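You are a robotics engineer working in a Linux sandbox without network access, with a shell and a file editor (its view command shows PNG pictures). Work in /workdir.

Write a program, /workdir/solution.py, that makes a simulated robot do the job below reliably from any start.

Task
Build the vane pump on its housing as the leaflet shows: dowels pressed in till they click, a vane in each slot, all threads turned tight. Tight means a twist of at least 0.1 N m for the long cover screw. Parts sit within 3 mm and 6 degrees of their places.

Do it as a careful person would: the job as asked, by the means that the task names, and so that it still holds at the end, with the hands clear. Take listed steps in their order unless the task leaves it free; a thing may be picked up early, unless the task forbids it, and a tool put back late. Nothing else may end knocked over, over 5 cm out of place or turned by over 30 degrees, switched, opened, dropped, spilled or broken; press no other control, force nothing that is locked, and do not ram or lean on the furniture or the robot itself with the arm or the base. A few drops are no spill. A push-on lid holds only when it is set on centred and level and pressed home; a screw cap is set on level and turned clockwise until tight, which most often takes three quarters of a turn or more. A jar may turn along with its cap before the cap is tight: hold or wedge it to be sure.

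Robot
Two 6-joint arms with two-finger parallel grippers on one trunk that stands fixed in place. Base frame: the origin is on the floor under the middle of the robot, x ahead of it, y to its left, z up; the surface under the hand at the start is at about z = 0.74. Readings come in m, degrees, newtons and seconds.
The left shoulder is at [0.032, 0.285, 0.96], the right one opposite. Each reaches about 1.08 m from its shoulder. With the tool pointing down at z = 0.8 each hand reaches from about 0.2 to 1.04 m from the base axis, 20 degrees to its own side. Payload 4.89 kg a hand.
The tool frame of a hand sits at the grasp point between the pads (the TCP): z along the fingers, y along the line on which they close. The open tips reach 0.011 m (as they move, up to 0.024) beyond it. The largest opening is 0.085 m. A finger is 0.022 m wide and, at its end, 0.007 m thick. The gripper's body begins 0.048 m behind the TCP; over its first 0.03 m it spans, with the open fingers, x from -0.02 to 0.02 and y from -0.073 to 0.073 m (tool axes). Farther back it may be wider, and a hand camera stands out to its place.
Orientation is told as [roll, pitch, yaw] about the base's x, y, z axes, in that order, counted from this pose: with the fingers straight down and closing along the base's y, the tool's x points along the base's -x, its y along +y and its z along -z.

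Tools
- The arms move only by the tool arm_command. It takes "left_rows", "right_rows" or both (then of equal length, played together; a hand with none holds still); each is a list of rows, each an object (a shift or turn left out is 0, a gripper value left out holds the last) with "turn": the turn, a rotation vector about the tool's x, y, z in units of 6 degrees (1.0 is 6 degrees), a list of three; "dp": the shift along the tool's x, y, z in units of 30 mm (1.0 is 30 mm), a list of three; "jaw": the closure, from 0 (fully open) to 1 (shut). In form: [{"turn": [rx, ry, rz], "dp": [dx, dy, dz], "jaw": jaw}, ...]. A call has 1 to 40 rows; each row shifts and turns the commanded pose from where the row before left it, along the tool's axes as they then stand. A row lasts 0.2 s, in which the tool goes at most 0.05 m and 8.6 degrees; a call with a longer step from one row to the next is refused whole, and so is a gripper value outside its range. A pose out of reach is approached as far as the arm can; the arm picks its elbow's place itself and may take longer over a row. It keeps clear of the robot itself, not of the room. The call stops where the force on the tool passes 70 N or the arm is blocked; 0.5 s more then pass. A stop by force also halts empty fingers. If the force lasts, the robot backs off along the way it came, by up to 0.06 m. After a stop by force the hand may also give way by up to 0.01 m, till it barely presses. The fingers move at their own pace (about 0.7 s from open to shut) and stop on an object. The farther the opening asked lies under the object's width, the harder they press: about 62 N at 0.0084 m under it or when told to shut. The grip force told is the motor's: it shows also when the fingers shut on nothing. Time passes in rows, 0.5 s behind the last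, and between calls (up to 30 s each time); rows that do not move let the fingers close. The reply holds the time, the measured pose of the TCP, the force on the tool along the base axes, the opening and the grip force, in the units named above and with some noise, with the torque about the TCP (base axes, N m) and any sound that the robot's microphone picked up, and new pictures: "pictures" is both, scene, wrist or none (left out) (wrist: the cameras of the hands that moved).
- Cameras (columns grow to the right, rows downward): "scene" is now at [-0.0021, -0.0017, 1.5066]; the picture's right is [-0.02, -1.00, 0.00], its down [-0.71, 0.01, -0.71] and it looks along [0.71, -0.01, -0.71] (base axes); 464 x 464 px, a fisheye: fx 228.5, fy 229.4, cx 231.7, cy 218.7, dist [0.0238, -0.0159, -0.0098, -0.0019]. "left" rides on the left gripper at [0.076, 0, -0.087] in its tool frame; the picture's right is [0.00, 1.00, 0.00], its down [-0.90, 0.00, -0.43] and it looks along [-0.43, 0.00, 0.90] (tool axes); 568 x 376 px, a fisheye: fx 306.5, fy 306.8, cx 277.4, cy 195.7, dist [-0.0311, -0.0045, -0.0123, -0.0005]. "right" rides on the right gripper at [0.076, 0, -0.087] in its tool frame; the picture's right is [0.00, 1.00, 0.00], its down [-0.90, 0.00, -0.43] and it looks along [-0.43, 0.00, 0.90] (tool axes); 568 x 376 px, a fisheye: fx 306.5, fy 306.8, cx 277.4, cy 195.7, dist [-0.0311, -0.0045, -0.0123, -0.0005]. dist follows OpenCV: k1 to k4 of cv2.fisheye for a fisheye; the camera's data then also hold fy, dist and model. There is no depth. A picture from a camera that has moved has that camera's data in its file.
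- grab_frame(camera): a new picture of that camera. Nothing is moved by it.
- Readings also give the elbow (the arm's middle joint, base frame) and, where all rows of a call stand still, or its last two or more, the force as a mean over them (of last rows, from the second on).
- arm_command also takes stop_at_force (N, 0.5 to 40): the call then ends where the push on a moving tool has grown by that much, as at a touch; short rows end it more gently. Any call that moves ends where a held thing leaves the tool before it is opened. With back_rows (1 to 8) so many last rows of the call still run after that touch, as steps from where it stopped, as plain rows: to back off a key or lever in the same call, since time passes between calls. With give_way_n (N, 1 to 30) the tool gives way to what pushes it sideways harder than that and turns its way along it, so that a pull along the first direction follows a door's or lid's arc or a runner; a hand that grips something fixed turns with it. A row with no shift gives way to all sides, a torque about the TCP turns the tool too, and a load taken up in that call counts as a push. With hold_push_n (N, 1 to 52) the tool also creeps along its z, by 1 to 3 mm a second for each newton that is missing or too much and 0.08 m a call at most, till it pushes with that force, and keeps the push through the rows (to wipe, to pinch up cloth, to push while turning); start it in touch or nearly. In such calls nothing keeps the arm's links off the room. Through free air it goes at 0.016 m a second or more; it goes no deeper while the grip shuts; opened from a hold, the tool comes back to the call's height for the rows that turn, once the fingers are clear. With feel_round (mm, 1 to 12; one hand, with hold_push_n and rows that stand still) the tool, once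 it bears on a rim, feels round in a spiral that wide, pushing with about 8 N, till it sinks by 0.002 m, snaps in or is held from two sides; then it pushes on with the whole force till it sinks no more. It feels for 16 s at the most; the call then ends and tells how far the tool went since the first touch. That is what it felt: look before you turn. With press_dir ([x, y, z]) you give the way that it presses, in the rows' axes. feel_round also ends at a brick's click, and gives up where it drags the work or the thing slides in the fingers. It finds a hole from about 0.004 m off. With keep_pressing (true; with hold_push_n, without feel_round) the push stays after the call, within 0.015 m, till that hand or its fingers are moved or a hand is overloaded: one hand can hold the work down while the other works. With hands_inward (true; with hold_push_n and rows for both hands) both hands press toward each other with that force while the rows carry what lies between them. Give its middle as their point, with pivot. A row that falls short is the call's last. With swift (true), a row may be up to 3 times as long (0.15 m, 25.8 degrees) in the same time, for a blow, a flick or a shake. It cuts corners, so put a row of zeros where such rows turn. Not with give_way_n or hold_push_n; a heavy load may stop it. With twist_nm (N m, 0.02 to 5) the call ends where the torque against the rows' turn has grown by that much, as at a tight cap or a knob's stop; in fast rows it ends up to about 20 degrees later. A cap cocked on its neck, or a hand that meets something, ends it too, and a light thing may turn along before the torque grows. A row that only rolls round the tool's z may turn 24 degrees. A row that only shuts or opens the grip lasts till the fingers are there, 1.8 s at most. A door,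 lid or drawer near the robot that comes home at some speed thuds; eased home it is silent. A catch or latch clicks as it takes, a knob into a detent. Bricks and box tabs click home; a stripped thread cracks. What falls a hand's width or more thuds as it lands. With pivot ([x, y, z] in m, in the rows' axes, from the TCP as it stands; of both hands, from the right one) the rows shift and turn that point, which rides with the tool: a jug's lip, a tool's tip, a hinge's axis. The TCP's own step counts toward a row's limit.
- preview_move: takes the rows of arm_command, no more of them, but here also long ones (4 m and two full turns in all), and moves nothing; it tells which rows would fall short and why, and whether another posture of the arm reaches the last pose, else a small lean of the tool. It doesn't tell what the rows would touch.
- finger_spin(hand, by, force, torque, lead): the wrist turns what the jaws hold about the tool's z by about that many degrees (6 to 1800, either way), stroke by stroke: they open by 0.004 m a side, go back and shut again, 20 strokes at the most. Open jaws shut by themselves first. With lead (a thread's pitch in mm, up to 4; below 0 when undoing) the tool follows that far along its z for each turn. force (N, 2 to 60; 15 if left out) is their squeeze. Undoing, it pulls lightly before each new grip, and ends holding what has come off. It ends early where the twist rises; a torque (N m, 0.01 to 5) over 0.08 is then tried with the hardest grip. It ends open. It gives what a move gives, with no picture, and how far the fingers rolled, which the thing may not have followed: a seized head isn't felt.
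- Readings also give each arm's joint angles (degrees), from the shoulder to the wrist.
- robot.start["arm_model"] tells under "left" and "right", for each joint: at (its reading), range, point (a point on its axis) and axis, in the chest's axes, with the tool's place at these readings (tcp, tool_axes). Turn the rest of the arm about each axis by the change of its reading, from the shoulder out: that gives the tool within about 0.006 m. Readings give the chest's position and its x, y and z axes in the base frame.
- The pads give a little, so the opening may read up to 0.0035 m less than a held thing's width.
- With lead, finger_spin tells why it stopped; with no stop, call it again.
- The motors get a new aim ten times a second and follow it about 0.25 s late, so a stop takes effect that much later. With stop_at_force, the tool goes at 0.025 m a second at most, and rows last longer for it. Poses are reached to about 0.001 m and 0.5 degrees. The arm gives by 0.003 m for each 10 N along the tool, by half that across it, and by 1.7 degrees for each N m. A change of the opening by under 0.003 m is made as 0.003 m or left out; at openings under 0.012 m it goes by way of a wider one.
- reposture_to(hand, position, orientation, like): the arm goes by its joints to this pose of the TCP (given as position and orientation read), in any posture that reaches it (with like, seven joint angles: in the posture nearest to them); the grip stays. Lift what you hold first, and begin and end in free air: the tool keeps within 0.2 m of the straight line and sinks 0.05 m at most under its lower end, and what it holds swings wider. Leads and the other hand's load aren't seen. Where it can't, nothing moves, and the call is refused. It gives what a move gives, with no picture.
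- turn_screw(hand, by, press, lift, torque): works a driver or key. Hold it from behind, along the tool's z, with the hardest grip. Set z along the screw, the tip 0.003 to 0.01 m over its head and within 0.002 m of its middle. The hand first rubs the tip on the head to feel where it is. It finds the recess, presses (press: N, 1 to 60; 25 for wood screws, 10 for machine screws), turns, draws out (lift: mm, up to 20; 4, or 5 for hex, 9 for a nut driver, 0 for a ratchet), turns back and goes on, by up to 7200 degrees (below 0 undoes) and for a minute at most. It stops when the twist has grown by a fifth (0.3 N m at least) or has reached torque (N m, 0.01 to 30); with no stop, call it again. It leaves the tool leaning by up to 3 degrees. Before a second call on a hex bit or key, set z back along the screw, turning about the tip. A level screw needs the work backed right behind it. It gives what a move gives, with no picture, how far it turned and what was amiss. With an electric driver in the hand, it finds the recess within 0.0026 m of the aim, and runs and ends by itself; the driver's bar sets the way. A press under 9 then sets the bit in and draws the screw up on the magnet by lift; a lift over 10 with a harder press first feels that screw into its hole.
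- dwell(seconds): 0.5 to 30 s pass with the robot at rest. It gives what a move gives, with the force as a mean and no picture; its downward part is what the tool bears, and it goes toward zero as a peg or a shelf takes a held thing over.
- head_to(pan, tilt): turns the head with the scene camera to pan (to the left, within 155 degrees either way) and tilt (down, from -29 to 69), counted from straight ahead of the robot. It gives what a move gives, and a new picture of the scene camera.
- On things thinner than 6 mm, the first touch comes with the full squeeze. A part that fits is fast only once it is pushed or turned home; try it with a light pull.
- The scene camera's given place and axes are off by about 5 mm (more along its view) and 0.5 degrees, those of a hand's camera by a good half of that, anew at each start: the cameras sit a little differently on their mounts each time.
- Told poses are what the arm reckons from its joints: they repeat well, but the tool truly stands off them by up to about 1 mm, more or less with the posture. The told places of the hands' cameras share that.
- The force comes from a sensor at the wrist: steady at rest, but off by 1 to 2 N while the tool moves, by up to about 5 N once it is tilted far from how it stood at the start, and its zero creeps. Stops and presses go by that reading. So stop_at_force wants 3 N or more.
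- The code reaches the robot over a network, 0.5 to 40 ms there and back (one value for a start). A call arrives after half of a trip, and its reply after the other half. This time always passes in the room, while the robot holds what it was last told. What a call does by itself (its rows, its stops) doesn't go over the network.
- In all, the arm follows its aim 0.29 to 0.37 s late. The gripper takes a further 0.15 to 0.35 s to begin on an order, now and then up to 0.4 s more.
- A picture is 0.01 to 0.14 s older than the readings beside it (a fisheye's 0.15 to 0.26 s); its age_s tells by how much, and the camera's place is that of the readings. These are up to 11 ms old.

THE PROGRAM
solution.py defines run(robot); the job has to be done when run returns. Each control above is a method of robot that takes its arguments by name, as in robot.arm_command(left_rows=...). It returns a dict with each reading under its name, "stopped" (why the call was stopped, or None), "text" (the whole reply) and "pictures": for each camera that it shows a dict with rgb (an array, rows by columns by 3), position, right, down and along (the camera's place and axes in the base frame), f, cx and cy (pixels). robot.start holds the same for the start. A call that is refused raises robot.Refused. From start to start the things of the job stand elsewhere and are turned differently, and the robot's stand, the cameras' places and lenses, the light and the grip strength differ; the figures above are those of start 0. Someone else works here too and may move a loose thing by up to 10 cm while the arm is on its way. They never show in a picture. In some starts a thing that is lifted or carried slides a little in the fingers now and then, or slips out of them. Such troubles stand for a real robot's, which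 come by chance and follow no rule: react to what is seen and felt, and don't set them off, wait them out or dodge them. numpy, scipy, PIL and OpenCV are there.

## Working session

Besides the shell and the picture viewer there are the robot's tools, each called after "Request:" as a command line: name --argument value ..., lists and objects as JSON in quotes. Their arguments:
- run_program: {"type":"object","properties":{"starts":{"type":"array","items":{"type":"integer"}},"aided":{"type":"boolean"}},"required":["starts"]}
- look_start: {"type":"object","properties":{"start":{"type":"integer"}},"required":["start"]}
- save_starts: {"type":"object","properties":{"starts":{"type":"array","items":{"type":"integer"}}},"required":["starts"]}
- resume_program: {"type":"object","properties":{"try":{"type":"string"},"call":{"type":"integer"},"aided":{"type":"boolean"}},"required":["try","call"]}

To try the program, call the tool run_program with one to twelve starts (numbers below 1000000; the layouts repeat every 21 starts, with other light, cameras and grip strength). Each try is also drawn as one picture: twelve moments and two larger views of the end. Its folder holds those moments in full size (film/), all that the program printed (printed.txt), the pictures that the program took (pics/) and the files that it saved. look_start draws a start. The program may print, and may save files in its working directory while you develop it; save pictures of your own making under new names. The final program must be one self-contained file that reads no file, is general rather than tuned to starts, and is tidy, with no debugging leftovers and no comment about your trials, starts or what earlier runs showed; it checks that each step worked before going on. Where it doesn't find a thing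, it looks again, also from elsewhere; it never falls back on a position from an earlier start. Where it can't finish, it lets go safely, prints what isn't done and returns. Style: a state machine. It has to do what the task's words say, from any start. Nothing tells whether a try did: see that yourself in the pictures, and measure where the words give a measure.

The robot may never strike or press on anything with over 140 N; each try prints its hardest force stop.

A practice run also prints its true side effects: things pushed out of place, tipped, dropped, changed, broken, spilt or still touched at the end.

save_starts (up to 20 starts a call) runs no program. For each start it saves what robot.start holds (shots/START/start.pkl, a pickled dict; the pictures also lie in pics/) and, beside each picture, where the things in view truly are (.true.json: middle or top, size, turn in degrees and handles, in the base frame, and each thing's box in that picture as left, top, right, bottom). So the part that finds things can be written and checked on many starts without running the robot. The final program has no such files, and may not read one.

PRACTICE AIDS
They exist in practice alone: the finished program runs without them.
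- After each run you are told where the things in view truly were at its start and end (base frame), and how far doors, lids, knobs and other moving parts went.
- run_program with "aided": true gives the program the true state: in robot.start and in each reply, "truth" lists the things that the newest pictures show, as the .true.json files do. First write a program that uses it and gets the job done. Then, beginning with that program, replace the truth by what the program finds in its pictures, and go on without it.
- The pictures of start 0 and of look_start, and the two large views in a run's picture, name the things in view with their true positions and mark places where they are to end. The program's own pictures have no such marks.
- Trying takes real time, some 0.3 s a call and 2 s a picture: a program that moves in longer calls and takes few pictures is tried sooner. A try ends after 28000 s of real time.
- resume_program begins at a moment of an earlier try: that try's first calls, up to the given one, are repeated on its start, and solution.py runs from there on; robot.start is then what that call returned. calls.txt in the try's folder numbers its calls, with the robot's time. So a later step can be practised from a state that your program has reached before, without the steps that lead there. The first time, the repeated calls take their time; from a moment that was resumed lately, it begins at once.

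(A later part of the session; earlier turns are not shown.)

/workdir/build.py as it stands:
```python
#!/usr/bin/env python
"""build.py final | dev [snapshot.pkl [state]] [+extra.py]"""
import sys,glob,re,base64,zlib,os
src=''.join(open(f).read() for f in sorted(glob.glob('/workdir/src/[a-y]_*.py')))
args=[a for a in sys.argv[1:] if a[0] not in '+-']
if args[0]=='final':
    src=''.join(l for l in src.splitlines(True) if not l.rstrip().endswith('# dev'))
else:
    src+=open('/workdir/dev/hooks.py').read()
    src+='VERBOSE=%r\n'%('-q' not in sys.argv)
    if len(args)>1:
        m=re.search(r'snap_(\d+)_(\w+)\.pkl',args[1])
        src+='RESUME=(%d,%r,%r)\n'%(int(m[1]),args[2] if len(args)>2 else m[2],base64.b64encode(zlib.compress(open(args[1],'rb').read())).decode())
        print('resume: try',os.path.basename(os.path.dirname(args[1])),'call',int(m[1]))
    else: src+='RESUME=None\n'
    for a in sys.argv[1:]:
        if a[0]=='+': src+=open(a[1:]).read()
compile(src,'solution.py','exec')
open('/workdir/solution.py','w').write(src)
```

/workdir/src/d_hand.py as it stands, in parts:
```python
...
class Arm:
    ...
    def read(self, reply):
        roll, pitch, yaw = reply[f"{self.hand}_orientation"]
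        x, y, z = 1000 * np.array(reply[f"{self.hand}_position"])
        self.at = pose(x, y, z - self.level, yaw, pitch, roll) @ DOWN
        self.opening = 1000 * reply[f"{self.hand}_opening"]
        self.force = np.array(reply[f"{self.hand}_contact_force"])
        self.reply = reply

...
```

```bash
        return "choose"

    # ---------------------------------------------------------------------------------------- the leaflet's steps

    def fetch(self, thing, places, lift):
        """Gets the thing into a hand that can bring it `lift` over one of the places; tells the arm and that place."""
        for _ in range(3):
            goals = [raised(self.housing.pose @ place, lift) for place in places]
            arm = next((arm for arm in self.arms if arm.held is thing), None)
            if arm:
                goal = self.best_goal(arm, thing, thing.grip, goals)
                if goal is not None:
                    return arm, inverse(self.housing.pose) @ raised(goal, -lift)
                break
            plan = self.plan(thing, goals, HOLDS[thing.shape].steepest)
            if plan:
                trace(f"   plan {plan[0].hand} take {show(thing.pose @ plan[1] @ DOWN)} put {show(plan[2] @ plan[1] @ DOWN)}")  # dev
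                self.take(plan[0], thing, plan[1])
            elif thing.host is None:
                self.draw_near(thing)
        raise Setback(f"no arm can bring the {thing.shape.name} to its place")

    def bring(self, thing, places, entry, lift=0.0):
        """Holds the thing over that one of the places which suits the arm. `entry` is how high over its place it
        first meets the pump, `lift` how high over it the fingers let go."""
        arm, place = self.fetch(thing, places, lift)
        view = self.sight_pump(arm, self.housing.pose @ place @ thing.grip)
        self.check_grip(arm, view)
        if thing.shape is VANE:
            self.sight_rotor(arm, view)
            place = min(self.free_slots(), key=lambda slot: apart(slot, place))
        height = max(entry + 10, self.pump_shape().face[0, 2] + 8 - place[2, 3])
        self.travel(arm, raised(self.housing.pose @ place, height) @ thing.grip)
        self.check_grip(arm, self.look(arm))
        return arm, place

    def leave(self, arm, place):
        arm.held.host, arm.held.seat = self.housing, place
        self.release(arm, self.housing.pose @ place, 8.0)

    def build_in(self, thing, places, entry, rest=0.0, force=10.0):
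        arm, place = self.bring(thing, places, entry, rest)
        self.lower(arm, self.housing.pose @ place, entry, rest, force)
        self.leave(arm, place)
        return arm

    def set_seal(self):
        seal = self.spare(SEAL)
        arm, place = self.bring(seal, turned_alike(SEAL, pose(0, 0, 26)), 8.0, lift=6.0)
        arm.settle(raised(self.housing.pose @ place, 11) @ seal.grip)
        arm.feel((0, 0, -5.5), force=3.5, stride=0.7)
        self.over(arm, self.housing.pose @ place)  # dev
        self.leave(arm, place)
        return "choose"

    def press_seal(self):
        """Presses the seal in till the fingertips stand as low on it as on the housing's face."""
        seal = self.bench.one(SEAL)
        arm = min(self.arms, key=lambda arm: apart(arm.at, seal.pose))
        view = self.sight_pump(arm, arm.upright_at(seal.pose))
        standing = search_near([view], SEAL, raised(seal.pose, 7.5), 6.0)
        match = fit([view], SEAL, standing, reaches=(3, 2, 1.5))
        trace(f"   seal {np.round(step_between(seal.pose, match.pose), 2)} {match.support:.2f}")  # dev
        arm.correct_level(self.touch(arm, carry(self.housing.pose, (-34, 0, 34)), 8.0))
        arm.move(raised(arm.aim, 25))
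        top = carry(seal.pose, (0, 0, 8))
        left = self.touch(arm, top, 12.0)
        for _ in range(3):
            if left > 0.8:
                arm.press(25, feel_round=2)
                arm.press(40)
                left = self.tips_over(arm, top)
        arm.move(raised(arm.aim, 40))
        if left > 0.8:
            raise Setback("the lip seal does not go home")
        seal.fast = True
        return "choose"

    def set_dowel(self):
        dowel = self.spare(DOWEL)
        x, y = DOWEL_HOLES[len(self.built(DOWEL))]
        arm, place = self.bring(dowel, turned_alike(DOWEL, pose(x, y, 24)), 10.0, lift=4.0)
        clicks = arm.clicks
        self.lower(arm, self.housing.pose @ place, 10.0, 6.4, 14.0)
        if arm.clicks == clicks:
            arm.press(24)
        self.over(arm, self.housing.pose @ place)  # dev
        dowel.fast = arm.clicks > clicks
        self.leave(arm, place)
        return "choose"

    def press_dowel(self):
        dowel = next(dowel for dowel in self.built(DOWEL) if not dowel.fast)
        arm = min(self.arms, key=lambda arm: apart(arm.at, dowel.pose))
        if apart(arm.at, dowel.pose) > 20:
            self.sight_pump(arm, arm.upright_at(dowel.pose))
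        top, clicks = carry(dowel.pose, (0, 0, 46)), arm.clicks
        self.touch(arm, top, 12.0)
        arm.push_to_click()
        dowel.fast = arm.clicks > clicks or abs(self.touch(arm, top, 6.0)) < 1.0
        arm.move(raised(arm.aim, 30))
        if not dowel.fast:
            raise Setback("the dowel has not clicked")
        return "choose"

    def set_layer(self, shape, height, entry):
        arm = self.build_in(self.spare(shape), turned_alike(shape, pose(0, 0, height)), entry)
        self.sight_pump(arm, arm.aim)
        return "choose"

    def set_plate(self):
        return self.set_layer(PLATE, 34.0, 36.0)

    def set_ring(self):
        return self.set_layer(RING, 42.0, 28.0)

    def set_rotor(self):
        arm = self.build_in(self.spare(ROTOR), turned_alike(ROTOR, pose(0, 0, 23)), 20.0)
        self.sight_rotor(arm, self.sight_pump(arm, arm.aim))
        return "choose"

    def sight_rotor(self, arm, view):
        """Measures how the rotor stands in the pump."""
        rotor = self.bench.one(ROTOR)
        boxes = self.in_the_way(arm, self.housing, *self.built())
        match = fit([view], ROTOR, rotor.pose, (1, 1, 0.3, 0.05, 0.05, 10), (4, 3, 2, 1.5), boxes)
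        trace(f"   rotor {np.round(step_between(rotor.pose, match.pose), 2)} {match.support:.2f}")  # dev
        if match.support < 0.5:
            raise Setback("the rotor does not sit in its place")
        rotor.pose = pose(*match.pose[:2, 3], rotor.pose[2, 3], yaw_of(match.pose))
        rotor.seat = inverse(self.housing.pose) @ rotor.pose

    def free_slots(self):
        slots = [m @ pose(15.0, 0, 19) for m in turned_alike(ROTOR, self.bench.one(ROTOR).seat)]
        return [slot for slot in slots if all(apart(slot, vane.seat) > 7 for vane in self.built(VANE))]

    def set_vane(self):
        vane = self.spare(VANE)
        if not self.plan(vane, [raised(self.housing.pose @ slot, 10) for slot in self.free_slots()], 1.0):
            vane.pose, vane.seat = vane.pose @ pose(yaw=180), vane.seat @ pose(yaw=180)
        self.build_in(vane, self.free_slots(), 20.0, rest=10.0, force=5.0)
        return "choose"

    def set_cover(self):
        return self.set_layer(COVER, 62.0, 12.0)

    def set_screw(self):
        x, y = SCREW_HOLES[len(self.built(SCREW))]
        self.build_in(self.spare(SCREW), turned_alike(SCREW, pose(x, y, 27)), 45.0, rest=7.0, force=6.0)
        return "choose"

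    def tighten(self):
        """Runs a screw down with the electric driver till its clutch clicks."""
        screw = next(screw for screw in self.built(SCREW) if not screw.fast)
        places = [screw.seat @ pose(0, 0, 49, yaw) for yaw in range(0, 360, 15)]
        arm, place = self.bring(self.bench.one(DRIVER), places, 12.0, lift=12.0)
        head = self.housing.pose @ place
        for attempt in range(5):
            arm.settle(raised(shifted(head, spiral(attempt, 2.5)), 12.5) @ arm.held.grip, within=0.8)
            clicks = arm.clicks
            arm.take_note(self.robot.turn_screw(hand=arm.hand, by=3600, press=10, lift=4, torque=0.2))
            arm.take_aim()
            screw.fast = self.over(arm, head) < 0.0 and arm.clicks > clicks
            arm.move(backed(arm.aim, 30), stride=15.0)
            if screw.fast:
                return "choose"
        raise Setback("the screw does not get tight")


def run(robot):
    Job(robot).run()
EOF
python - <<'EOF'
p='/workdir/src/a_geometry.py'; s=open(p).read()
s=s.replace("import itertools\n","import contextlib\nimport itertools\n")
s=s.replace('''    def hides(self, eye''','''    def grown(self, margin):
        return Box(self.frame, self.half + margin)

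    def hides(self, eye''')
s=s.replace('''def levelled(m):
    return pose(*m[:3, 3], yaw_of(m))


''','')
s=s.replace('''def lean_of(m):
    return float(np.degrees(np.arccos(min(abs(m[2, 2]), 1.0))))
''','''def lean_of(m):
    return float(np.degrees(np.arccos(min(abs(m[2, 2]), 1.0))))
''')
open(p,'w').write(s)
p='/workdir/src/c_vision.py'; s=open(p).read()
s=s.replace('''    """The likeliest pose that close to the guess, turned as little as its symmetry allows; None if there is none."""''','''    """The likeliest pose that close to the guess, turned as little as its symmetry allows."""''')
s=s.replace('''    if not found:
        return None
    m = found[0][1]
''','''    m = found[0][1] if found else guess
''')
s=s.replace('''        m = search_near([view], shape, guess, 14.0)
        match = fit([view], shape, guess if m is None else m, play=(5, 5, 6, 1, 1, 3), boxes=boxes)''','''        match = fit([view], shape, search_near([view], shape, guess, 14.0), play=(5, 5, 6, 1, 1, 3), boxes=boxes)''')
open(p,'w').write(s)
p='/workdir/src/d_hand.py'; s=open(p).read()
s=s.replace('''    def between(self, a, b,''','''    def upright_at(self, m):
        """The tool's easiest pose over that one: pointing down, with the wrist not turned."""
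        over = pose(*m[:2, 3], TABLE + 100)
        return over @ pose(yaw=self.posture(over @ DOWN).heading) @ DOWN

    def stretch_to(self, m):
        return self.posture(pose(*m[:2, 3], TABLE + 100) @ DOWN).stretch

    def between(self, a, b,''')
open(p,'w').write(s)
p='/workdir/src/e_bench.py'; s=open(p).read()
s=s.replace("known = [Box(box.frame, box.half + 9) for box in self.boxes()]","known = [box.grown(9) for box in self.boxes()]")
open(p,'w').write(s)
p='/workdir/dev/hooks.py'; s=open(p).read()
s=s.replace('''def snapshot(job, state):
    trace(''','''_NAMES = {"housing": "vane pump housing", "lip seal": "lip seal", "port plate": "bronze port plate", "cam ring": "cam ring", "rotor": "slotted rotor", "cover": "vane pump cover", "vane": "carbon vane", "dowel": "stepped dowel", "screw": "long cover screw", "driver": "electric cross screwdriver"}
_look = Workplace.look
def _lk(self, arm):
    v = _look(self, arm)
    T = _S["truth"]
    if T:
        for th in self.bench.things:
            if th.shape.name not in _NAMES or (th.host is not None and th.host.grip is not None): continue
            c = carry(th.pose, (0, 0, 153 if th.shape is DRIVER else th.shape.height / 2))
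            ts = [t for t in T if t["name"] == _NAMES[th.shape.name]]
            if not ts: continue
            t = min(ts, key=lambda t: size(1000 * np.array(t["centre"]) - c)); d = 1000 * np.array(t["centre"]) - c
            many = th.shape in (VANE, DOWEL, SCREW)
            if th is arm.held:
                if size(d) > 2.6 or t["tilt"] > 1: trace(f"   ?? HELD {th.shape.name} off(tool) {np.round(arm.at[:3, :3].T @ d, 1)} tilt {t['tilt']} dyaw {wrapped(t['yaw'] - yaw_of(th.pose), th.shape.period or 1):.0f}")
            elif (size(d) > 8 and not many) or t["tilt"] > 3:
                key = (id(th), tuple(t["centre"]))
                if key not in _S: _S[key] = 1; trace(f"   ?? MOVED {th.shape.name} by {np.round(d)} at {t['centre']} yaw {t['yaw']} tilt {t['tilt']}")
    return v
Workplace.look = _lk
def snapshot(job, state):
    if state == "choose": return
    if state not in ("take_stock", "calibrate"): job.overview = []
    trace(''')
s=s.replace('''    if len(views) == 1 and VERBOSE: trace("      fit#%d %s sup %.2f seen %.2f" % (len(_S["fits"]) - 1, shape.name, r.support, r.seen))
''','')
s=s.replace('''def trace(text): _LOG.write("%4d %s\\n" % (_S["calls"], text))''','''def trace(text): _LOG.write("%4d #%-3d %s\\n" % (_S["calls"], len(_S["fits"]) - 1, text))''')
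s=s.replace('''def fit(views, shape, guess, **k):
''','''def fit(views, shape, guess, *a, **k):
    k.update(zip(("play", "reaches", "boxes"), a))
''')
open(p,'w').write(s)
EOF
./build.py dev; python -m pyflakes solution.py 2>/dev/null | head; cd tools; sed -i 's/D=find_driver(vs)/D=find_stand(vs)[STAND]/' t7.py; python t7.py 0 5 7 2>&1 | cut -c1-330
```

```text
       driver votes 8.5 at 854 -372 [0.36] err [-3. -1.] 0.0
0 17s err [3, 7, 6, 2, 5, 6, 6, 4, 4]  .56[.56 .25 .22]  .75[.75 .26 .24]  .69[.69 .51 .45]  .72[.72 .38 .3 ]  .58[.58 .11 .06]  .57[.57 .53 .46]  .71[.71 .38 .29]  .81[.81 .37 .28]  .80[.8  .41 .34]
       driver votes 2.4 at 910 -476 [0.32] err [-4.  4.] 0.0
5 17s err [6, 6, 6, 5, 5, 5, 5, 4, 4]  .61[.61 .25 .2 ]  .75[.75 .29 .28]  .61[.61 .46 .36]  .71[.71 .43 .43]  .56[.56 .19 .14]  .59[.59 .59 .38]  .68[.68 .37 .34]  .75[.75 .39 .34]  .61[.61 .49 .43]
       driver votes 2.3 at 906 -468 [0.3] err [-1.  3.] 0.0
7 19s err [3, 2, 2, 2, 3, 1, 2, 1, 1]  .63[.63 .23 .2 ]  .80[.8  .32 .29]  .82[.82 .53 .39]  .82[.82 .39 .36]  .52[.52 .2  .06]  .53[.67 .53 .39]  .89[.89 .33 .32]  .62[.62 .37 .31]  .53[.53 .36 .33]
```

```bash
cd /workdir; sed -i 's/        for _ in range(3):\n            goals/XX/' src/h_job.py; python - <<'EOF'
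p='/workdir/src/h_job.py'; s=open(p).read()
s=s.replace('''        for _ in range(3):
            goals =''','''        for _ in range(5):
            goals =''')
open(p,'w').write(s)
EOF
./build.py dev; cat > tools/st.sh <<'EOF'
#!/bin/bash
# st.sh RUN : short status of every start of a run
for d in /workdir/runs/$1_start*; do echo "--- $(basename $d): $(grep '==' $d/log.txt | tail -1 | cut -c1-50) | $(tail -1 $d/printed.txt | cut -c1-150)"; grep -E '!!|\?\?|Error|\[arm_command\] [^N]' $d/log.txt | cut -c1-${W:-170} | head -${N:-8}; done
EOF
chmod +x tools/st.sh
```

```text
(no output)
```

Request:
run_program --starts '[0,2,3,4,5,6,7,8]' --aided true

```text
start 0: the program ran to its end; ended at 1011 s after 527 calls; force stops 0; side effects: none; picture: runs/031_start0/film.png
truly, at the start (base frame, m): vane pump housing middle [0.76, -0.256, 0.757], turned -158.0 degrees; lip seal middle [0.979, 0.449, 0.744], turned 163.0 degrees; bronze port plate middle [0.737, 0.361, 0.744], turned -107.0 degrees; cam ring middle [0.747, -0.01, 0.75], turned -33.0 degrees; slotted rotor middle [0.715, 0.138, 0.765], turned 98.0 degrees; carbon vane middle [0.84, -0.08, 0.754], turned 0.0 degrees; carbon vane middle [0.84, -0.12, 0.754], turned 0.0 degrees; carbon vane middle [0.84, -0.16, 0.754], turned 0.0 degrees; carbon vane middle [0.88, -0.08, 0.754], turned 0.0 degrees; carbon vane middle [0.88, -0.12, 0.754], turned 0.0 degrees; carbon vane middle [0.88, -0.16, 0.754], turned 0.0 degrees; vane pump cover middle [0.838, 0.147, 0.752], turned -127.0 degrees; stepped dowel middle [0.87, 0.358, 0.776], turned -90.0 degrees; stepped dowel middle [0.87, 0.324, 0.776], turned -90.0 degrees; long cover screw middle [0.87, -0.23, 0.768], turned -90.0 degrees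; long cover screw middle [0.87, -0.27, 0.768], turned -90.0 degrees
truly, at the end (base frame, m): vane pump housing middle [0.661, -0.088, 0.757], turned -90.0 degrees; bronze port plate middle [0.662, -0.088, 0.778], turned 90.0 degrees; cam ring middle [0.662, -0.088, 0.792], turned -90.0 degrees; vane pump cover middle [0.662, -0.088, 0.814], turned 90.0 degrees; long cover screw middle [0.657, -0.051, 0.792], turned -64.0 degrees; long cover screw middle [0.665, -0.125, 0.792], turned -84.0 degrees; electric cross screwdriver middle [0.852, -0.373, 0.899], turned 0.0 degrees; way bar (green end pushed in: it drives in; red: o middle [0.851, -0.377, 0.848], slid to 0.005 (shut -0.005, open 0.005); electric cross screwdriver shaft middle [0.85, -0.37, 0.795], turned to -4426.1 degrees (shut 0.0, open 360.0)
truly, parts that move: way bar (green end pushed in: it drives in; red: o slides from -5 (shut) to 5 (open) mm: 5 at the start, 5 to 5 on the way, 5 at the end; electric cross screwdriver shaft turns from 0 (shut) to 360 (open) degrees: 0 at the start, -4426.1 to 0 on the way, -4426.1 at the end
set_seal: no arm can bring the lip seal to its place
tighten: the driver is not where it was
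The pump is built.

start 2: the program ran to its end; ended at 1155 s after 588 calls; force stops 1, the hardest at 70 N; side effects: none; picture: runs/031_start2/film.png
truly, at the start (base frame, m): vane pump housing middle [0.736, 0.171, 0.757], turned -129.0 degrees; lip seal middle [0.932, 0.435, 0.744], turned -51.0 degrees; bronze port plate middle [0.749, 0.419, 0.744], turned -26.0 degrees; cam ring middle [0.91, 0.226, 0.75], turned 51.0 degrees; slotted rotor middle [0.805, 0.308, 0.765], turned 17.0 degrees; carbon vane middle [0.84, -0.03, 0.754], turned 0.0 degrees; carbon vane middle [0.84, -0.07, 0.754], turned 0.0 degrees; carbon vane middle [0.84, -0.11, 0.754], turned 0.0 degrees; carbon vane middle [0.88, -0.03, 0.754], turned 0.0 degrees; carbon vane middle [0.88, -0.07, 0.754], turned 0.0 degrees; carbon vane middle [0.88, -0.11, 0.754], turned 0.0 degrees; vane pump cover middle [0.683, -0.135, 0.752], turned -85.0 degrees; stepped dowel middle [0.87, 0.408, 0.776], turned -90.0 degrees; stepped dowel middle [0.87, 0.374, 0.776], turned -90.0 degrees; long cover screw middle [0.87, -0.18, 0.768], turned -90.0 degrees; long cover screw middle [0.87, -0.22, 0.768], turned -90.0 degrees
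truly, at the end (base frame, m): vane pump housing middle [0.692, 0.02, 0.757], turned 91.0 degrees; bronze port plate middle [0.692, 0.02, 0.778], turned -89.0 degrees; cam ring middle [0.692, 0.02, 0.792], turned -89.0 degrees; vane pump cover middle [0.692, 0.02, 0.814], turned -89.0 degrees; stepped dowel middle [0.707, 0.054, 0.787], turned -121.0 degrees; stepped dowel middle [0.676, -0.014, 0.787], turned -120.0 degrees; long cover screw middle [0.696, -0.017, 0.792], turned -69.0 degrees; long cover screw middle [0.687, 0.057, 0.792], turned -83.0 degrees; electric cross screwdriver middle [0.852, -0.322, 0.899], turned 0.0 degrees; way bar (green end pushed in: it drives in; red: o middle [0.851, -0.326, 0.848], slid to 0.005 (shut -0.005, open 0.005)
truly, parts that move: way bar (green end pushed in: it drives in; red: o slides from -5 (shut) to 5 (open) mm: 5 at the start, 5 to 5 on the way, 5 at the end; electric cross screwdriver shaft turns from 0 (shut) to 360 (open) degrees: 0 at the start, -4514 to 0 on the way, -4514 at the end
move_housing: the housing has left the fingers
set_ring: the cam ring does not go in
The pump is built.

start 3: the program ran to its end; ended at 571 s after 257 calls; force stops 0; side effects: none; picture: runs/031_start3/film.png
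truly, at the start (base frame, m): vane pump housing middle [0.809, 0.035, 0.757], turned 125.0 degrees; lip seal middle [0.947, 0.083, 0.744], turned 124.0 degrees; bronze port plate middle [0.942, 0.229, 0.744], turned 95.0 degrees; cam ring middle [0.675, 0.291, 0.75], turned 22.0 degrees; slotted rotor middle [0.71, 0.17, 0.765], turned 32.0 degrees; carbon vane middle [0.84, -0.08, 0.754], turned 0.0 degrees; carbon vane middle [0.84, -0.12, 0.754], turned 0.0 degrees; carbon vane middle [0.84, -0.16, 0.754], turned 0.0 degrees; carbon vane middle [0.88, -0.12, 0.754], turned 0.0 degrees; carbon vane middle [0.88, -0.16, 0.754], turned 0.0 degrees; vane pump cover middle [0.685, -0.141, 0.752], turned -23.0 degrees; stepped dowel middle [0.87, 0.358, 0.776], turned -90.0 degrees; stepped dowel middle [0.87, 0.324, 0.776], turned -90.0 degrees; long cover screw middle [0.87, -0.23, 0.768], turned -90.0 degrees; long cover screw middle [0.87, -0.27, 0.768], turned -90.0 degrees; electric cross screwdriver middle [0.85, -0.371, 0.899], turned 0.0 degrees
truly, at the end (base frame, m): vane pump housing middle [0.809, 0.035, 0.757], turned 125.0 degrees; lip seal middle [0.947, 0.083, 0.744], turned 124.0 degrees; bronze port plate middle [0.942, 0.229, 0.744], turned 95.0 degrees; cam ring middle [0.675, 0.291, 0.75], turned 22.0 degrees; slotted rotor middle [0.71, 0.17, 0.765], turned 32.0 degrees; carbon vane middle [0.84, -0.08, 0.754], turned 0.0 degrees; carbon vane middle [0.84, -0.12, 0.754], turned 0.0 degrees; carbon vane middle [0.84, -0.16, 0.754], turned 0.0 degrees; carbon vane middle [0.88, -0.08, 0.754], turned 0.0 degrees; vane pump cover middle [0.685, -0.141, 0.752], turned -23.0 degrees; stepped dowel middle [0.87, 0.358, 0.776], turned -90.0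 degrees; stepped dowel middle [0.87, 0.324, 0.776], turned -90.0 degrees; long cover screw middle [0.87, -0.27, 0.768], turned -90.0 degrees; electric cross screwdriver middle [0.85, -0.371, 0.899], turned 0.0 degrees; way bar (green end pushed in: it drives in; red: o middle [0.85, -0.376, 0.848], slid to 0.005 (shut -0.005, open 0.005)
truly, parts that move: way bar (green end pushed in: it drives in; red: o slides from -5 (shut) to 5 (open) mm: 5 at the start, 5 to 5 on the way, 5 at the end; electric cross screwdriver shaft turns from 0 (shut) to 360 (open) degrees: 0 at the start, 0 to 0 on the way, 0 at the end
move_housing: the housing is not where it was
move_housing: the housing is not where it was
move_housing: the housing is not where it was
move_housing: the housing is not where it was
move_housing: the housing is not where it was
move_housing: the housing is not where it was
move_housing: the housing is not where it was
Not done: 1 x lip seal not built in; 2 x dowel not built in; 1 x port plate not built in; 1 x cam ring not built in; 1 x rotor not built in; 6 x vane not built in; 1 x cover not built in; 2 x screw not built in

start 4: the program ran to its end; ended at 832 s after 446 calls; force stops 0; side effects: none; picture: runs/031_start4/film.png
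truly, at the start (base frame, m): vane pump housing middle [0.705, 0.167, 0.757], turned -22.0 degrees; lip seal middle [0.652, -0.041, 0.744], turned 88.0 degrees; bronze port plate middle [0.758, 0.298, 0.744], turned 150.0 degrees; cam ring middle [0.923, 0.087, 0.75], turned 150.0 degrees; slotted rotor middle [0.883, 0.28, 0.765], turned -61.0 degrees; carbon vane middle [0.84, -0.03, 0.754], turned 0.0 degrees; carbon vane middle [0.84, -0.07, 0.754], turned 0.0 degrees; carbon vane middle [0.84, -0.11, 0.754], turned 0.0 degrees; carbon vane middle [0.88, -0.03, 0.754], turned 0.0 degrees; carbon vane middle [0.88, -0.07, 0.754], turned 0.0 degrees; carbon vane middle [0.88, -0.11, 0.754], turned 0.0 degrees; vane pump cover middle [0.747, -0.002, 0.752], turned 7.0 degrees; stepped dowel middle [0.87, 0.408, 0.776], turned -90.0 degrees; stepped dowel middle [0.87, 0.374, 0.776], turned -90.0 degrees; long cover screw middle [0.87, -0.18, 0.768], turned -90.0 degrees; long cover screw middle [0.87, -0.22, 0.768], turned -90.0 degrees
truly, at the end (base frame, m): vane pump housing middle [0.671, -0.139, 0.757], turned -90.0 degrees; bronze port plate middle [0.671, -0.139, 0.778], turned 90.0 degrees; cam ring middle [0.67, -0.138, 0.792], turned 90.0 degrees; slotted rotor middle [0.67, -0.139, 0.788], turned -90.0 degrees; carbon vane middle [0.658, -0.146, 0.792], turned 30.0 degrees; carbon vane middle [0.658, -0.131, 0.792], turned -30.0 degrees; carbon vane middle [0.671, -0.153, 0.792], turned 91.0 degrees; carbon vane middle [0.671, -0.124, 0.792], turned -90.0 degrees; carbon vane middle [0.683, -0.145, 0.792], turned 150.0 degrees; carbon vane middle [0.683, -0.131, 0.792], turned -150.0 degrees; vane pump cover middle [0.671, -0.139, 0.814], turned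 90.0 degrees; stepped dowel middle [0.655, -0.173, 0.787], turned -135.0 degrees; stepped dowel middle [0.686, -0.105, 0.787], turned -135.0 degrees; long cover screw middle [0.667, -0.102, 0.792], turned -79.0 degrees; long cover screw middle [0.674, -0.176, 0.792], turned -67.0 degrees; electric cross screwdriver middle [0.851, -0.322, 0.899], turned 1.0 degrees
truly, parts that move: way bar (green end pushed in: it drives in; red: o slides from -5 (shut) to 5 (open) mm: 5 at the start, 5 to 5 on the way, 5 at the end; electric cross screwdriver shaft turns from 0 (shut) to 360 (open) degrees: 0 at the start, 0 to 0 on the way, 0 at the end
The pump is built.

start 5: the program did not end by itself; ended at 34131 s after 20966 calls; force stops 0; side effects: vp rotor is still touched; picture: runs/031_start5/film.png
truly, at the start (base frame, m): vane pump housing middle [0.985, 0.011, 0.757], turned -97.0 degrees; lip seal middle [1.085, 0.277, 0.744], turned -157.0 degrees; bronze port plate middle [0.805, 0.267, 0.744], turned -17.0 degrees; cam ring middle [0.852, 0.024, 0.75], turned -77.0 degrees; slotted rotor middle [0.755, 0.006, 0.765], turned 175.0 degrees; carbon vane middle [0.89, -0.18, 0.754], turned 0.0 degrees; carbon vane middle [0.89, -0.22, 0.754], turned 0.0 degrees; carbon vane middle [0.89, -0.26, 0.754], turned 0.0 degrees; carbon vane middle [0.93, -0.18, 0.754], turned 0.0 degrees; carbon vane middle [0.93, -0.22, 0.754], turned 0.0 degrees; carbon vane middle [0.93, -0.26, 0.754], turned 0.0 degrees; vane pump cover middle [0.772, -0.16, 0.752], turned 87.0 degrees; stepped dowel middle [0.92, 0.258, 0.776], turned -90.0 degrees; stepped dowel middle [0.92, 0.224, 0.776], turned -90.0 degrees; long cover screw middle [0.92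, -0.33, 0.768], turned -90.0 degrees; long cover screw middle [0.92, -0.37, 0.768], turned -90.0 degrees
truly, at the end (base frame, m): vane pump housing middle [0.985, 0.011, 0.757], turned -97.0 degrees; lip seal middle [1.085, 0.277, 0.744], turned -157.0 degrees; bronze port plate middle [0.805, 0.267, 0.744], turned -17.0 degrees; cam ring middle [0.852, 0.024, 0.75], turned -77.0 degrees; slotted rotor middle [0.739, 0.0, 0.81], turned 165.0 degrees; carbon vane middle [0.89, -0.18, 0.754], turned 0.0 degrees; carbon vane middle [0.89, -0.22, 0.754], turned 0.0 degrees; carbon vane middle [0.89, -0.26, 0.754], turned 0.0 degrees; carbon vane middle [0.93, -0.18, 0.754], turned 0.0 degrees; carbon vane middle [0.93, -0.22, 0.754], turned 0.0 degrees; carbon vane middle [0.93, -0.26, 0.754], turned 0.0 degrees; vane pump cover middle [0.772, -0.16, 0.752], turned 87.0 degrees; stepped dowel middle [0.92, 0.258, 0.776], turned -90.0 degrees; stepped dowel middle [0.92, 0.224, 0.776], turned -90.0 degrees; long cover screw middle [0.92, -0.33, 0.768], turned -90.0 degrees
truly, parts that move: way bar (green end pushed in: it drives in; red: o slides from -5 (shut) to 5 (open) mm: 5 at the start, 5 to 5 on the way, 5 at the end; electric cross screwdriver shaft turns from 0 (shut) to 360 (open) degrees: 0 at the start, 0 to 0 on the way, 0 at the end

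start 6: the program ran to its end; ended at 944 s after 477 calls; force stops 0; side effects: none; picture: runs/031_start6/film.png
truly, at the start (base frame, m): vane pump housing middle [0.847, -0.048, 0.757], turned 14.0 degrees; lip seal middle [0.719, -0.013, 0.744], turned -121.0 degrees; bronze port plate middle [0.896, 0.134, 0.744], turned 105.0 degrees; cam ring middle [0.743, 0.234, 0.75], turned -98.0 degrees; slotted rotor middle [0.814, 0.076, 0.765], turned 11.0 degrees; carbon vane middle [0.89, -0.13, 0.754], turned 0.0 degrees; carbon vane middle [0.89, -0.17, 0.754], turned 0.0 degrees; carbon vane middle [0.89, -0.21, 0.754], turned 0.0 degrees; carbon vane middle [0.93, -0.13, 0.754], turned 0.0 degrees; carbon vane middle [0.93, -0.17, 0.754], turned 0.0 degrees; carbon vane middle [0.93, -0.21, 0.754], turned 0.0 degrees; vane pump cover middle [0.822, -0.321, 0.752], turned -178.0 degrees; stepped dowel middle [0.92, 0.308, 0.776], turned -90.0 degrees; stepped dowel middle [0.92, 0.274, 0.776], turned -90.0 degrees; long cover screw middle [0.92, -0.28, 0.768], turned -90.0 degrees; long cover screw middle [0.92, -0.32, 0.768], turned -90.0 degrees
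truly, at the end (base frame, m): vane pump housing middle [0.711, -0.101, 0.757], turned 90.0 degrees; bronze port plate middle [0.711, -0.101, 0.778], turned 90.0 degrees; cam ring middle [0.711, -0.101, 0.792], turned 90.0 degrees; vane pump cover middle [0.71, -0.101, 0.814], turned -90.0 degrees; long cover screw middle [0.707, -0.064, 0.792], turned -83.0 degrees; long cover screw middle [0.714, -0.138, 0.792], turned -51.0 degrees; electric cross screwdriver middle [0.902, -0.418, 0.899], turned 13.0 degrees; way bar (green end pushed in: it drives in; red: o middle [0.902, -0.423, 0.849], slid to 0.005 (shut -0.005, open 0.005)
truly, parts that move: way bar (green end pushed in: it drives in; red: o slides from -5 (shut) to 5 (open) mm: 5 at the start, 5 to 5 on the way, 5 at the end; electric cross screwdriver shaft turns from 0 (shut) to 360 (open) degrees: 0 at the start, -4497.2 to 0 on the way, -4497.2 at the end
set_cover: the cover is not where it was
tighten: the driver is not between the fingers
The pump is built.

start 7: the program ran to its end; ended at 645 s after 300 calls; force stops 0; side effects: none; picture: runs/031_start7/film.png
truly, at the start (base frame, m): vane pump housing middle [0.905, -0.055, 0.757], turned -57.0 degrees; lip seal middle [0.91, 0.071, 0.744], turned -67.0 degrees; bronze port plate middle [0.802, 0.309, 0.744], turned 117.0 degrees; cam ring middle [0.788, 0.094, 0.75], turned -26.0 degrees; slotted rotor middle [0.96, 0.145, 0.765], turned -141.0 degrees; carbon vane middle [0.89, -0.22, 0.754], turned 0.0 degrees; carbon vane middle [0.89, -0.26, 0.754], turned 0.0 degrees; carbon vane middle [0.93, -0.26, 0.754], turned 0.0 degrees; vane pump cover middle [0.749, -0.28, 0.752], turned -144.0 degrees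; stepped dowel middle [0.92, 0.258, 0.776], turned -90.0 degrees; stepped dowel middle [0.92, 0.224, 0.776], turned -90.0 degrees; long cover screw middle [0.92, -0.33, 0.768], turned -90.0 degrees; long cover screw middle [0.92, -0.37, 0.768], turned -90.0 degrees; electric cross screwdriver middle [0.9, -0.471, 0.899], turned 0.0 degrees
truly, at the end (base frame, m): vane pump housing middle [0.741, -0.049, 0.757], turned -90.0 degrees; lip seal middle [0.741, -0.049, 0.77], turned -66.0 degrees; bronze port plate middle [0.802, 0.309, 0.744], turned 117.0 degrees; cam ring middle [0.788, 0.094, 0.75], turned -26.0 degrees; slotted rotor middle [0.96, 0.145, 0.765], turned -141.0 degrees; carbon vane middle [0.89, -0.18, 0.754], turned 0.0 degrees; carbon vane middle [0.89, -0.22, 0.754], turned 0.0 degrees; carbon vane middle [0.89, -0.26, 0.754], turned 0.0 degrees; carbon vane middle [0.93, -0.18, 0.754], turned 0.0 degrees; carbon vane middle [0.93, -0.22, 0.754], turned 0.0 degrees; carbon vane middle [0.93, -0.26, 0.754], turned 0.0 degrees; vane pump cover middle [0.749, -0.28, 0.752], turned -144.0 degrees; stepped dowel middle [0.92, 0.258, 0.776], turned -90.0 degrees; stepped dowel middle [0.797, -0.035, 0.744], turned -14.0 degrees; long cover screw middle [0.92, -0.33, 0.768], turned -90.0 degrees; long cover screw middle [0.92, -0.37, 0.768], turned -90.0 degrees
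truly, parts that move: way bar (green end pushed in: it drives in; red: o slides from -5 (shut) to 5 (open) mm: 5 at the start, 5 to 5 on the way, 5 at the end; electric cross screwdriver shaft turns from 0 (shut) to 360 (open) degrees: 0 at the start, 0 to 0 on the way, 0 at the end
set_dowel: the dowel has left the fingers
set_dowel: the dowel is not where it was
set_dowel: the dowel is not where it was
set_dowel: the dowel is not where it was
set_dowel: the dowel is not where it was
set_dowel: the dowel is not where it was
set_dowel: the dowel is not where it was
Not done: 2 x dowel not built in; 1 x port plate not built in; 1 x cam ring not built in; 1 x rotor not built in; 6 x vane not built in; 1 x cover not built in; 2 x screw not built in

start 8: the program ran to its end; ended at 870 s after 454 calls; force stops 0; side effects: none; picture: runs/031_start8/film.png
truly, at the start (base frame, m): vane pump housing middle [0.742, -0.148, 0.757], turned -7.0 degrees; lip seal middle [0.724, 0.215, 0.744], turned -97.0 degrees; bronze port plate middle [0.897, 0.125, 0.744], turned 113.0 degrees; cam ring middle [0.921, -0.04, 0.75], turned 58.0 degrees; slotted rotor middle [0.743, 0.15, 0.765], turned 85.0 degrees; carbon vane middle [0.84, -0.22, 0.754], turned 0.0 degrees; carbon vane middle [0.84, -0.26, 0.754], turned 0.0 degrees; carbon vane middle [0.88, -0.26, 0.754], turned 0.0 degrees; vane pump cover middle [0.947, -0.184, 0.752], turned 63.0 degrees; stepped dowel middle [0.87, 0.258, 0.776], turned -90.0 degrees; stepped dowel middle [0.87, 0.224, 0.776], turned -90.0 degrees; long cover screw middle [0.87, -0.33, 0.768], turned -90.0 degrees; long cover screw middle [0.87, -0.37, 0.768], turned -90.0 degrees; electric cross screwdriver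 middle [0.85, -0.471, 0.899], turned 0.0 degrees; way bar (green end pushed in: it drives in; red: o middle [0.85, -0.476, 0.848], slid to 0.005 (shut -0.005, open 0.005); electric cross screwdriver shaft middle [0.85, -0.47, 0.795], turned to 0.0 degrees (shut 0.0, open 360.0)
truly, at the end (base frame, m): vane pump housing middle [0.69, -0.051, 0.757], turned 90.0 degrees; bronze port plate middle [0.69, -0.051, 0.778], turned 90.0 degrees; cam ring middle [0.69, -0.051, 0.792], turned 90.0 degrees; slotted rotor middle [0.689, -0.051, 0.788], turned 91.0 degrees; carbon vane middle [0.677, -0.058, 0.792], turned 32.0 degrees; carbon vane middle [0.677, -0.044, 0.792], turned -29.0 degrees; carbon vane middle [0.69, -0.066, 0.792], turned 91.0 degrees; vane pump cover middle [0.69, -0.051, 0.814], turned 90.0 degrees; stepped dowel middle [0.706, -0.017, 0.787], turned -104.0 degrees; stepped dowel middle [0.674, -0.085, 0.787], turned -104.0 degrees; long cover screw middle [0.694, -0.088, 0.792], turned -51.0 degrees; long cover screw middle [0.686, -0.014, 0.792], turned -52.0 degrees; electric cross screwdriver middle [0.849, -0.469, 0.899], turned 1.0 degrees; way bar (green end pushed in: it drives in; red: o middle [0.85, -0.475, 0.849], slid to 0.005 (shut -0.005, open 0.005); electric cross screwdriver shaft middle [0.85, -0.47, 0.795], turned to -4499.1 degrees (shut 0.0, open 360.0)
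truly, parts that move: way bar (green end pushed in: it drives in; red: o slides from -5 (shut) to 5 (open) mm: 5 at the start, 5 to 5 on the way, 5 at the end; electric cross screwdriver shaft turns from 0 (shut) to 360 (open) degrees: 0 at the start, -4499.1 to 0 on the way, -4499.1 at the end
calibrate: the left arm has no clear way
The pump is built.
```

```bash
/workdir/tools/st.sh 031
```

```text
--- 031_start0:  527 #148 == done  t=1011 cpu=93 | The pump is built.
 100 #35  !! set_seal: no arm can bring the lip seal to its place
 155 #49     ?? MOVED lip seal by [-0.  0.  8.] at [0.661, -0.089, 0.778] yaw 133.0 tilt 2
 163 #51        [arm_command] stopped in row 8 (left hand): it sank and bears again, or is held from two sides; the commanded pose is now the measured one the left tool w
 308 #88     ?? HELD vane off(tool) [-0.5  0.6 -0.2] tilt 3 dyaw -0
 310 #91     ?? HELD vane off(tool) [-0.6  0.7  0.1] tilt 2 dyaw 0
 324 #94     ?? HELD vane off(tool) [-1.1 -0.4  0. ] tilt 2 dyaw 0
 326 #97     ?? HELD vane off(tool) [-1.  -0.1 -0.2] tilt 2 dyaw -0
 458 #131    ?? HELD screw off(tool) [0.  0.4 0.3] tilt 2 dyaw -0
--- 031_start2:  588 #154 == done  t=1155 cpu=104 | The pump is built.
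  78 #32        [arm_command] stopped in row 5 (left hand): the held thing left the tool; the commanded pose is now the measured one 
  78 #32  !! move_housing: the housing has left the fingers
 147 #49     ?? MOVED lip seal by [0. 0. 7.] at [0.692, 0.021, 0.777] yaw -65.0 tilt 4
 212 #61        [arm_command] stopped in row 4 (left hand): the force on the tool passed its limit at 70 N (the readings are from after the stop); the commanded pose is n
 297 #72  !! set_ring: the cam ring does not go in
--- 031_start3:  257 #96  == done  t=571 cpu=211 | Not done: 1 x lip seal not built in; 2 x dowel not built in; 1 x port plate not built in; 1 x cam ring not built in; 1 x rotor not built in; 6 x vane 
  72 #31  !! move_housing: the housing is not where it was
 101 #41  !! move_housing: the housing is not where it was
 132 #52  !! move_housing: the housing is not where it was
 163 #63  !! move_housing: the housing is not where it was
 194 #74  !! move_housing: the housing is not where it was
 225 #85  !! move_housing: the housing is not where it was
 256 #96  !! move_housing: the housing is not where it was
--- 031_start4:  446 #131 == done  t=832 cpu=48 | The pump is built.
 113 #40        [arm_command] stopped in row 8 (left hand): it sank and bears again, or is held from two sides; the commanded pose is now the measured one the left tool w
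 265 #77     ?? HELD vane off(tool) [-0.5 -0.3  0.4] tilt 2 dyaw 0
 267 #80     ?? HELD vane off(tool) [-1.2 -0.   0.6] tilt 2 dyaw 0
 327 #98     ?? HELD vane off(tool) [-0.9 -0.2 -0.2] tilt 2 dyaw -0
 343 #101    ?? HELD vane off(tool) [-0.5  0.3  0.2] tilt 2 dyaw -0
 345 #104    ?? HELD vane off(tool) [-0.6 -1.   0.4] tilt 2 dyaw -0
--- 031_start5: 20959 #3682 == move_housing  t=34122 cpu=1577 | 
--- 031_start6:  477 #141 == done  t=944 cpu=84 | The pump is built.
 246 #74     ?? HELD vane off(tool) [ 0.2 -0.3  0.1] tilt 2 dyaw -1
 248 #77     ?? HELD vane off(tool) [-0.3 -0.3 -0.4] tilt 2 dyaw 0
 323 #103    ?? MOVED cover by [-5. 78.  0.] at [0.817, -0.243, 0.752] yaw 179.0 tilt 0
 323 #104 !! set_cover: the cover is not where it was
 415 #127 !! tighten: the driver is not between the fingers
--- 031_start7:  300 #96  == done  t=645 cpu=193 | Not done: 2 x dowel not built in; 1 x port plate not built in; 1 x cam ring not built in; 1 x rotor not built in; 6 x vane not built in; 1 x cover not
 103 #38     ?? MOVED lip seal by [0. 1. 8.] at [0.741, -0.049, 0.778] yaw -66.0 tilt 2
 112 #40        [arm_command] stopped in row 8 (left hand): it sank and bears again, or is held from two sides; the commanded pose is now the measured one the left tool w
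 125 #42        [arm_command] stopped in row 10 (left hand): the held thing left the tool; the commanded pose is now the measured one 
 125 #42  !! set_dowel: the dowel has left the fingers
 154 #50     ?? MOVED dowel by [  24.   29. -113.] at [0.797, -0.035, 0.744] yaw -14.0 tilt 90
 154 #51  !! set_dowel: the dowel is not where it was
 183 #60  !! set_dowel: the dowel is not where it was
 212 #69  !! set_dowel: the dowel is not where it was
--- 031_start8:  454 #135 == done  t=870 cpu=71 | The pump is built.
  36 #14  !! calibrate: the left arm has no clear way
 340 #99     ?? HELD vane off(tool) [-0.3  0.3 -0.1] tilt 2 dyaw 0
 342 #102    ?? HELD vane off(tool) [-0.1  0.2  0.2] tilt 2 dyaw -0
```

```bash
cd /workdir/runs; du -sh 031_start5; mkdir -p keep5 && cp 031_start5/snap_00* 031_start5/snap_01* keep5/ 2>/dev/null; find 031_start5 -name 'snap_*' | grep -vE 'snap_0[01][0-9][0-9]_' | xargs rm -f; rm -rf keep5; ls 031_start5/pics | wc -l; df -h /workdir | tail -1; echo; grep -vE "driver votes|: 0\.[0-9]+ of" 031_start5/log.txt | sed -n 12,50p | cut -c1-170; echo; grep -E "locate|!!" 031_start3/log.txt | head -8 | cut -c1-170; echo; sed -n '/== move_housing/,/== survey/p' 031_start2/log.txt | head -14 | cut -c1-170;  sed -n '/== set_dowel/,/== recover/p' 031_start7/log.txt | head -12 | cut -c1-170; sed -n 115,126p 031_start7/calls.txt
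```

```text
4.4G	031_start5
7370
/dev/vda        252G  5.3G   76G   7% /

  28 #8      driver's stand (896.3 -467.2 740.0 y0.0 l0.0)
  28 #8   == calibrate  t=38 cpu=30
  30 #9      locate port plate (800.5 269.4 745.3 y162.6 l0.1) moved [-1.45  0.09 -0.01] sup 0.98 seen 1.00
  44 #18     left on port plate first [-0.99 -0.02  6.39 -0.41 -0.16 -0.11] support 0.9924242424242424 views 8
  46 #18     settle 0 miss 0.56 [ 0.17  0.51 -0.07 -0.1  -0.2   0.24]
  47 #18     tips over [-0.11 -0.51 -0.43] [0.3 0.1 1.2]
  48 #19     left mount [-0.98 -0.2   6.77 -0.42 -0.16 -0.11] level -0.43 (805.2 267.4 740.0 y162.7 l0.1) support 0.99
  48 #19        [ 0.05 -0.02] [ 0.02 -0.13] [-0.07  0.11] [ 0.08 -0.11] [-0.05  0.04] [-0.02  0.03] [-0.02  0.09] [ 0.07 -0.1 ]
  51 #20     locate cover (768.0 -156.7 744.5 y86.3 l0.1) moved [-1.25  1.41 -0.6 ] sup 0.87 seen 1.00
  65 #29     right on cover first [-3.23  1.59  4.26  0.09  0.01 -0.46] support 0.9281767955801105 views 8
  69 #29     settle 2 miss 0.73 [ 0.78  0.    0.33  0.1  -0.1  -0.05]
  70 #29     tips over [ 1.1  -0.41 -0.63] [-0.2 -0.4  1.6]
  71 #30     right mount [-3.23  1.32  4.84  0.09  0.01 -0.46] level -0.63 (772.0 -159.8 740.0 y86.8 l0.1) support 0.93
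  71 #30        [0.16 0.19] [-0.13  0.09] [ 0.14 -0.02] [-0.05 -0.  ] [-0.07 -0.01] [-0.21 -0.06] [0.08 0.04] [ 0.04 -0.13]
  71 #30     housing (984.9 11.2 740.0 y84.0 l0.0)
  71 #30     lip seal (1084.1 277.0 740.0 y-0.0 l0.0)
  71 #30     port plate (805.3 267.4 740.0 y161.7 l0.0)
  71 #30     cam ring (851.5 24.2 740.0 y102.4 l0.0)
  71 #30     rotor (754.8 7.0 740.0 y52.5 l0.0)
  71 #30     cover (772.2 -159.6 740.0 y86.9 l0.0)
  71 #30     dowel rack (919.9 270.9 740.0 y91.2 l0.0)
  71 #30     vane rack (909.3 -220.2 740.0 y90.0 l0.0)
  71 #30     screw rack (919.1 -349.1 740.0 y90.0 l0.0)
  71 #30     driver's stand (899.7 -469.3 740.0 y0.0 l0.0)
  71 #30  == move_housing  t=143 cpu=37
  71 #30     spots []
  74 #31     locate rotor (756.1 6.6 740.0 y54.9 l0.0) moved [ 0.48 -1.3   2.39] sup 0.92 seen 0.98
  76 #32     locate rotor (756.1 6.4 740.0 y55.0 l0.0) moved [-0.2  -0.06  0.08] sup 0.93 seen 0.78
  76 #32     settle 0 miss 0.10 [-0.07  0.15  0.52  0.2   0.    0.17]
  78 #32     gripped rotor opening 11.5 49.5 N off [0.05 0.   0.62 0.   0.   0.  ] F [0.1 0.3 0.7]
  83 #32  == move_housing  t=173 cpu=38
  83 #32     spots []
  86 #33     locate rotor (739.7 -0.6 740.0 y45.0 l0.0) moved [-0.69 -0.23  0.04] sup 0.91 seen 0.99
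  88 #34     locate rotor (739.7 -0.6 740.0 y45.0 l0.0) moved [ 0.05  0.05 -0.02] sup 0.93 seen 0.78
  89 #34     settle 0 miss 0.31 [-0.06 -0.16 -0.28  0.3  -0.1   0.02]
  91 #34     gripped rotor opening 11.5 50.8 N off [ 0.08  0.   -0.38  0.   -0.1   0.  ] F [-0.3  0.1  0.3]
  96 #34  == move_housing  t=200 cpu=39
  96 #34     spots []
  98 #35     locate rotor (739.8 0.5 740.0 y44.8 l0.0) moved [ 0.22  0.47 -0.18] sup 0.93 seen 0.99

  30 #9      locate cam ring (677.2 287.1 739.7 y22.2 l0.1) moved [-1.03  0.64  1.28] sup 0.69 seen 1.00
  51 #20     locate cover (684.5 -139.6 743.1 y156.9 l0.1) moved [1.2  0.27 0.41] sup 0.80 seen 1.00
  72 #31     locate housing (808.4 34.3 739.7 y125.3 l0.0) moved [-1.17  1.05  0.69] sup 0.49 seen 0.93
  72 #31  !! move_housing: the housing is not where it was
 101 #41     locate housing (808.5 34.7 739.8 y125.7 l0.0) moved [0.17 1.25 0.61] sup 0.41 seen 0.93
 101 #41  !! move_housing: the housing is not where it was
 130 #51     locate housing (808.1 34.3 739.7 y125.3 l0.0) moved [0.15 1.21 0.24] sup 0.52 seen 0.94
 132 #52     locate housing (808.2 34.1 739.8 y125.2 l0.0) moved [-0.21  0.07 -0.07] sup 0.33 seen 0.88

  69 #30  == move_housing  t=136 cpu=37
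  69 #30     spots [(779, 43, '(690.0 20.0 740.0 y90.0 l0.0)'), (784, 45, '(690.0 30.0 740.0 y90.0 l0.0)')]
  72 #31     locate housing (735.9 170.9 740.0 y51.0 l0.0) moved [0.13 0.06 0.25] sup 0.72 seen 0.94
  74 #32     locate housing (736.1 171.2 739.8 y51.1 l0.0) moved [0.39 0.04 0.05] sup 0.78 seen 0.88
  75 #32     settle 0 miss 0.53 [-0.18 -0.54 -0.22 -0.1  -0.    0.17]
  77 #32     gripped housing opening 57.9 52.9 N off [-0.1  -0.    0.18 -0.   -0.    0.  ] F [ 1.9 -2.   0.1]
  78 #32        [arm_command] stopped in row 5 (left hand): the held thing left the tool; the commanded pose is now the measured one 
  78 #32  !! move_housing: the housing has left the fingers
  78 #32  == recover  t=158 cpu=39
  78 #32  == survey  t=158 cpu=39
 105 #41  == move_housing  t=192 cpu=66
 105 #41     spots [(779, 43, '(690.0 20.0 740.0 y90.0 l0.0)'), (784, 45, '(690.0 30.0 740.0 y90.0 l0.0)')]
 107 #42     locate housing (736.6 171.6 739.9 y50.5 l0.0) moved [ 0.23 -0.22 -0.17] sup 0.78 seen 0.94
 109 #43     locate housing (736.9 171.7 739.9 y50.6 l0.0) moved [ 0.31 -0.22  0.07] sup 0.80 seen 0.88
 116 #40  == set_dowel  t=232 cpu=39
 116 #40     plan left take (919.1 223.5 792.6 y-10.0 l0.0) put (756.7 -15.4 807.6 y-24.9 l0.0)
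 118 #41     locate dowel rack (919.4 269.7 740.2 y89.9 l0.0) moved [ 0.18 -0.3  -0.15] sup 0.99 seen 1.00
 120 #42     locate dowel (919.4 223.5 753.0 y89.9 l0.0) moved [-0.27 -0.17  0.  ] sup 0.83 seen 0.86
 121 #42     settle 0 miss 0.60 [ 0.6  -0.06 -0.42 -0.2   0.   -0.05]
 123 #42     gripped dowel opening 8.1 45.3 N off [ 0.    0.   -0.52 -0.    0.1  -0.  ] F [-0.3 -0.1  0.7]
 125 #42        [arm_command] stopped in row 10 (left hand): the held thing left the tool; the commanded pose is now the measured one 
 125 #42  !! set_dowel: the dowel has left the fingers
 125 #42  == recover  t=248 cpu=39
 152 #50  == set_dowel  t=284 cpu=64
 152 #50     plan right take (772.8 -63.9 873.3 y15.2 l0.3) put (755.9 -16.3 807.6 y15.0 l0.0)
 154 #50     ?? MOVED dowel by [  24.   29. -113.] at [0.797, -0.035, 0.744] yaw -14.0 tilt 90
115 230.6 s arm_command
116 232.3 s arm_command
117 235.6 s arm_command
118 235.6 s grab_frame
119 237.2 s arm_command
120 237.2 s grab_frame
121 239.2 s arm_command
122 241.5 s arm_command
123 242.8 s arm_command
124 245.0 s arm_command
125 247.6 s arm_command
126 252.0 s arm_command
```

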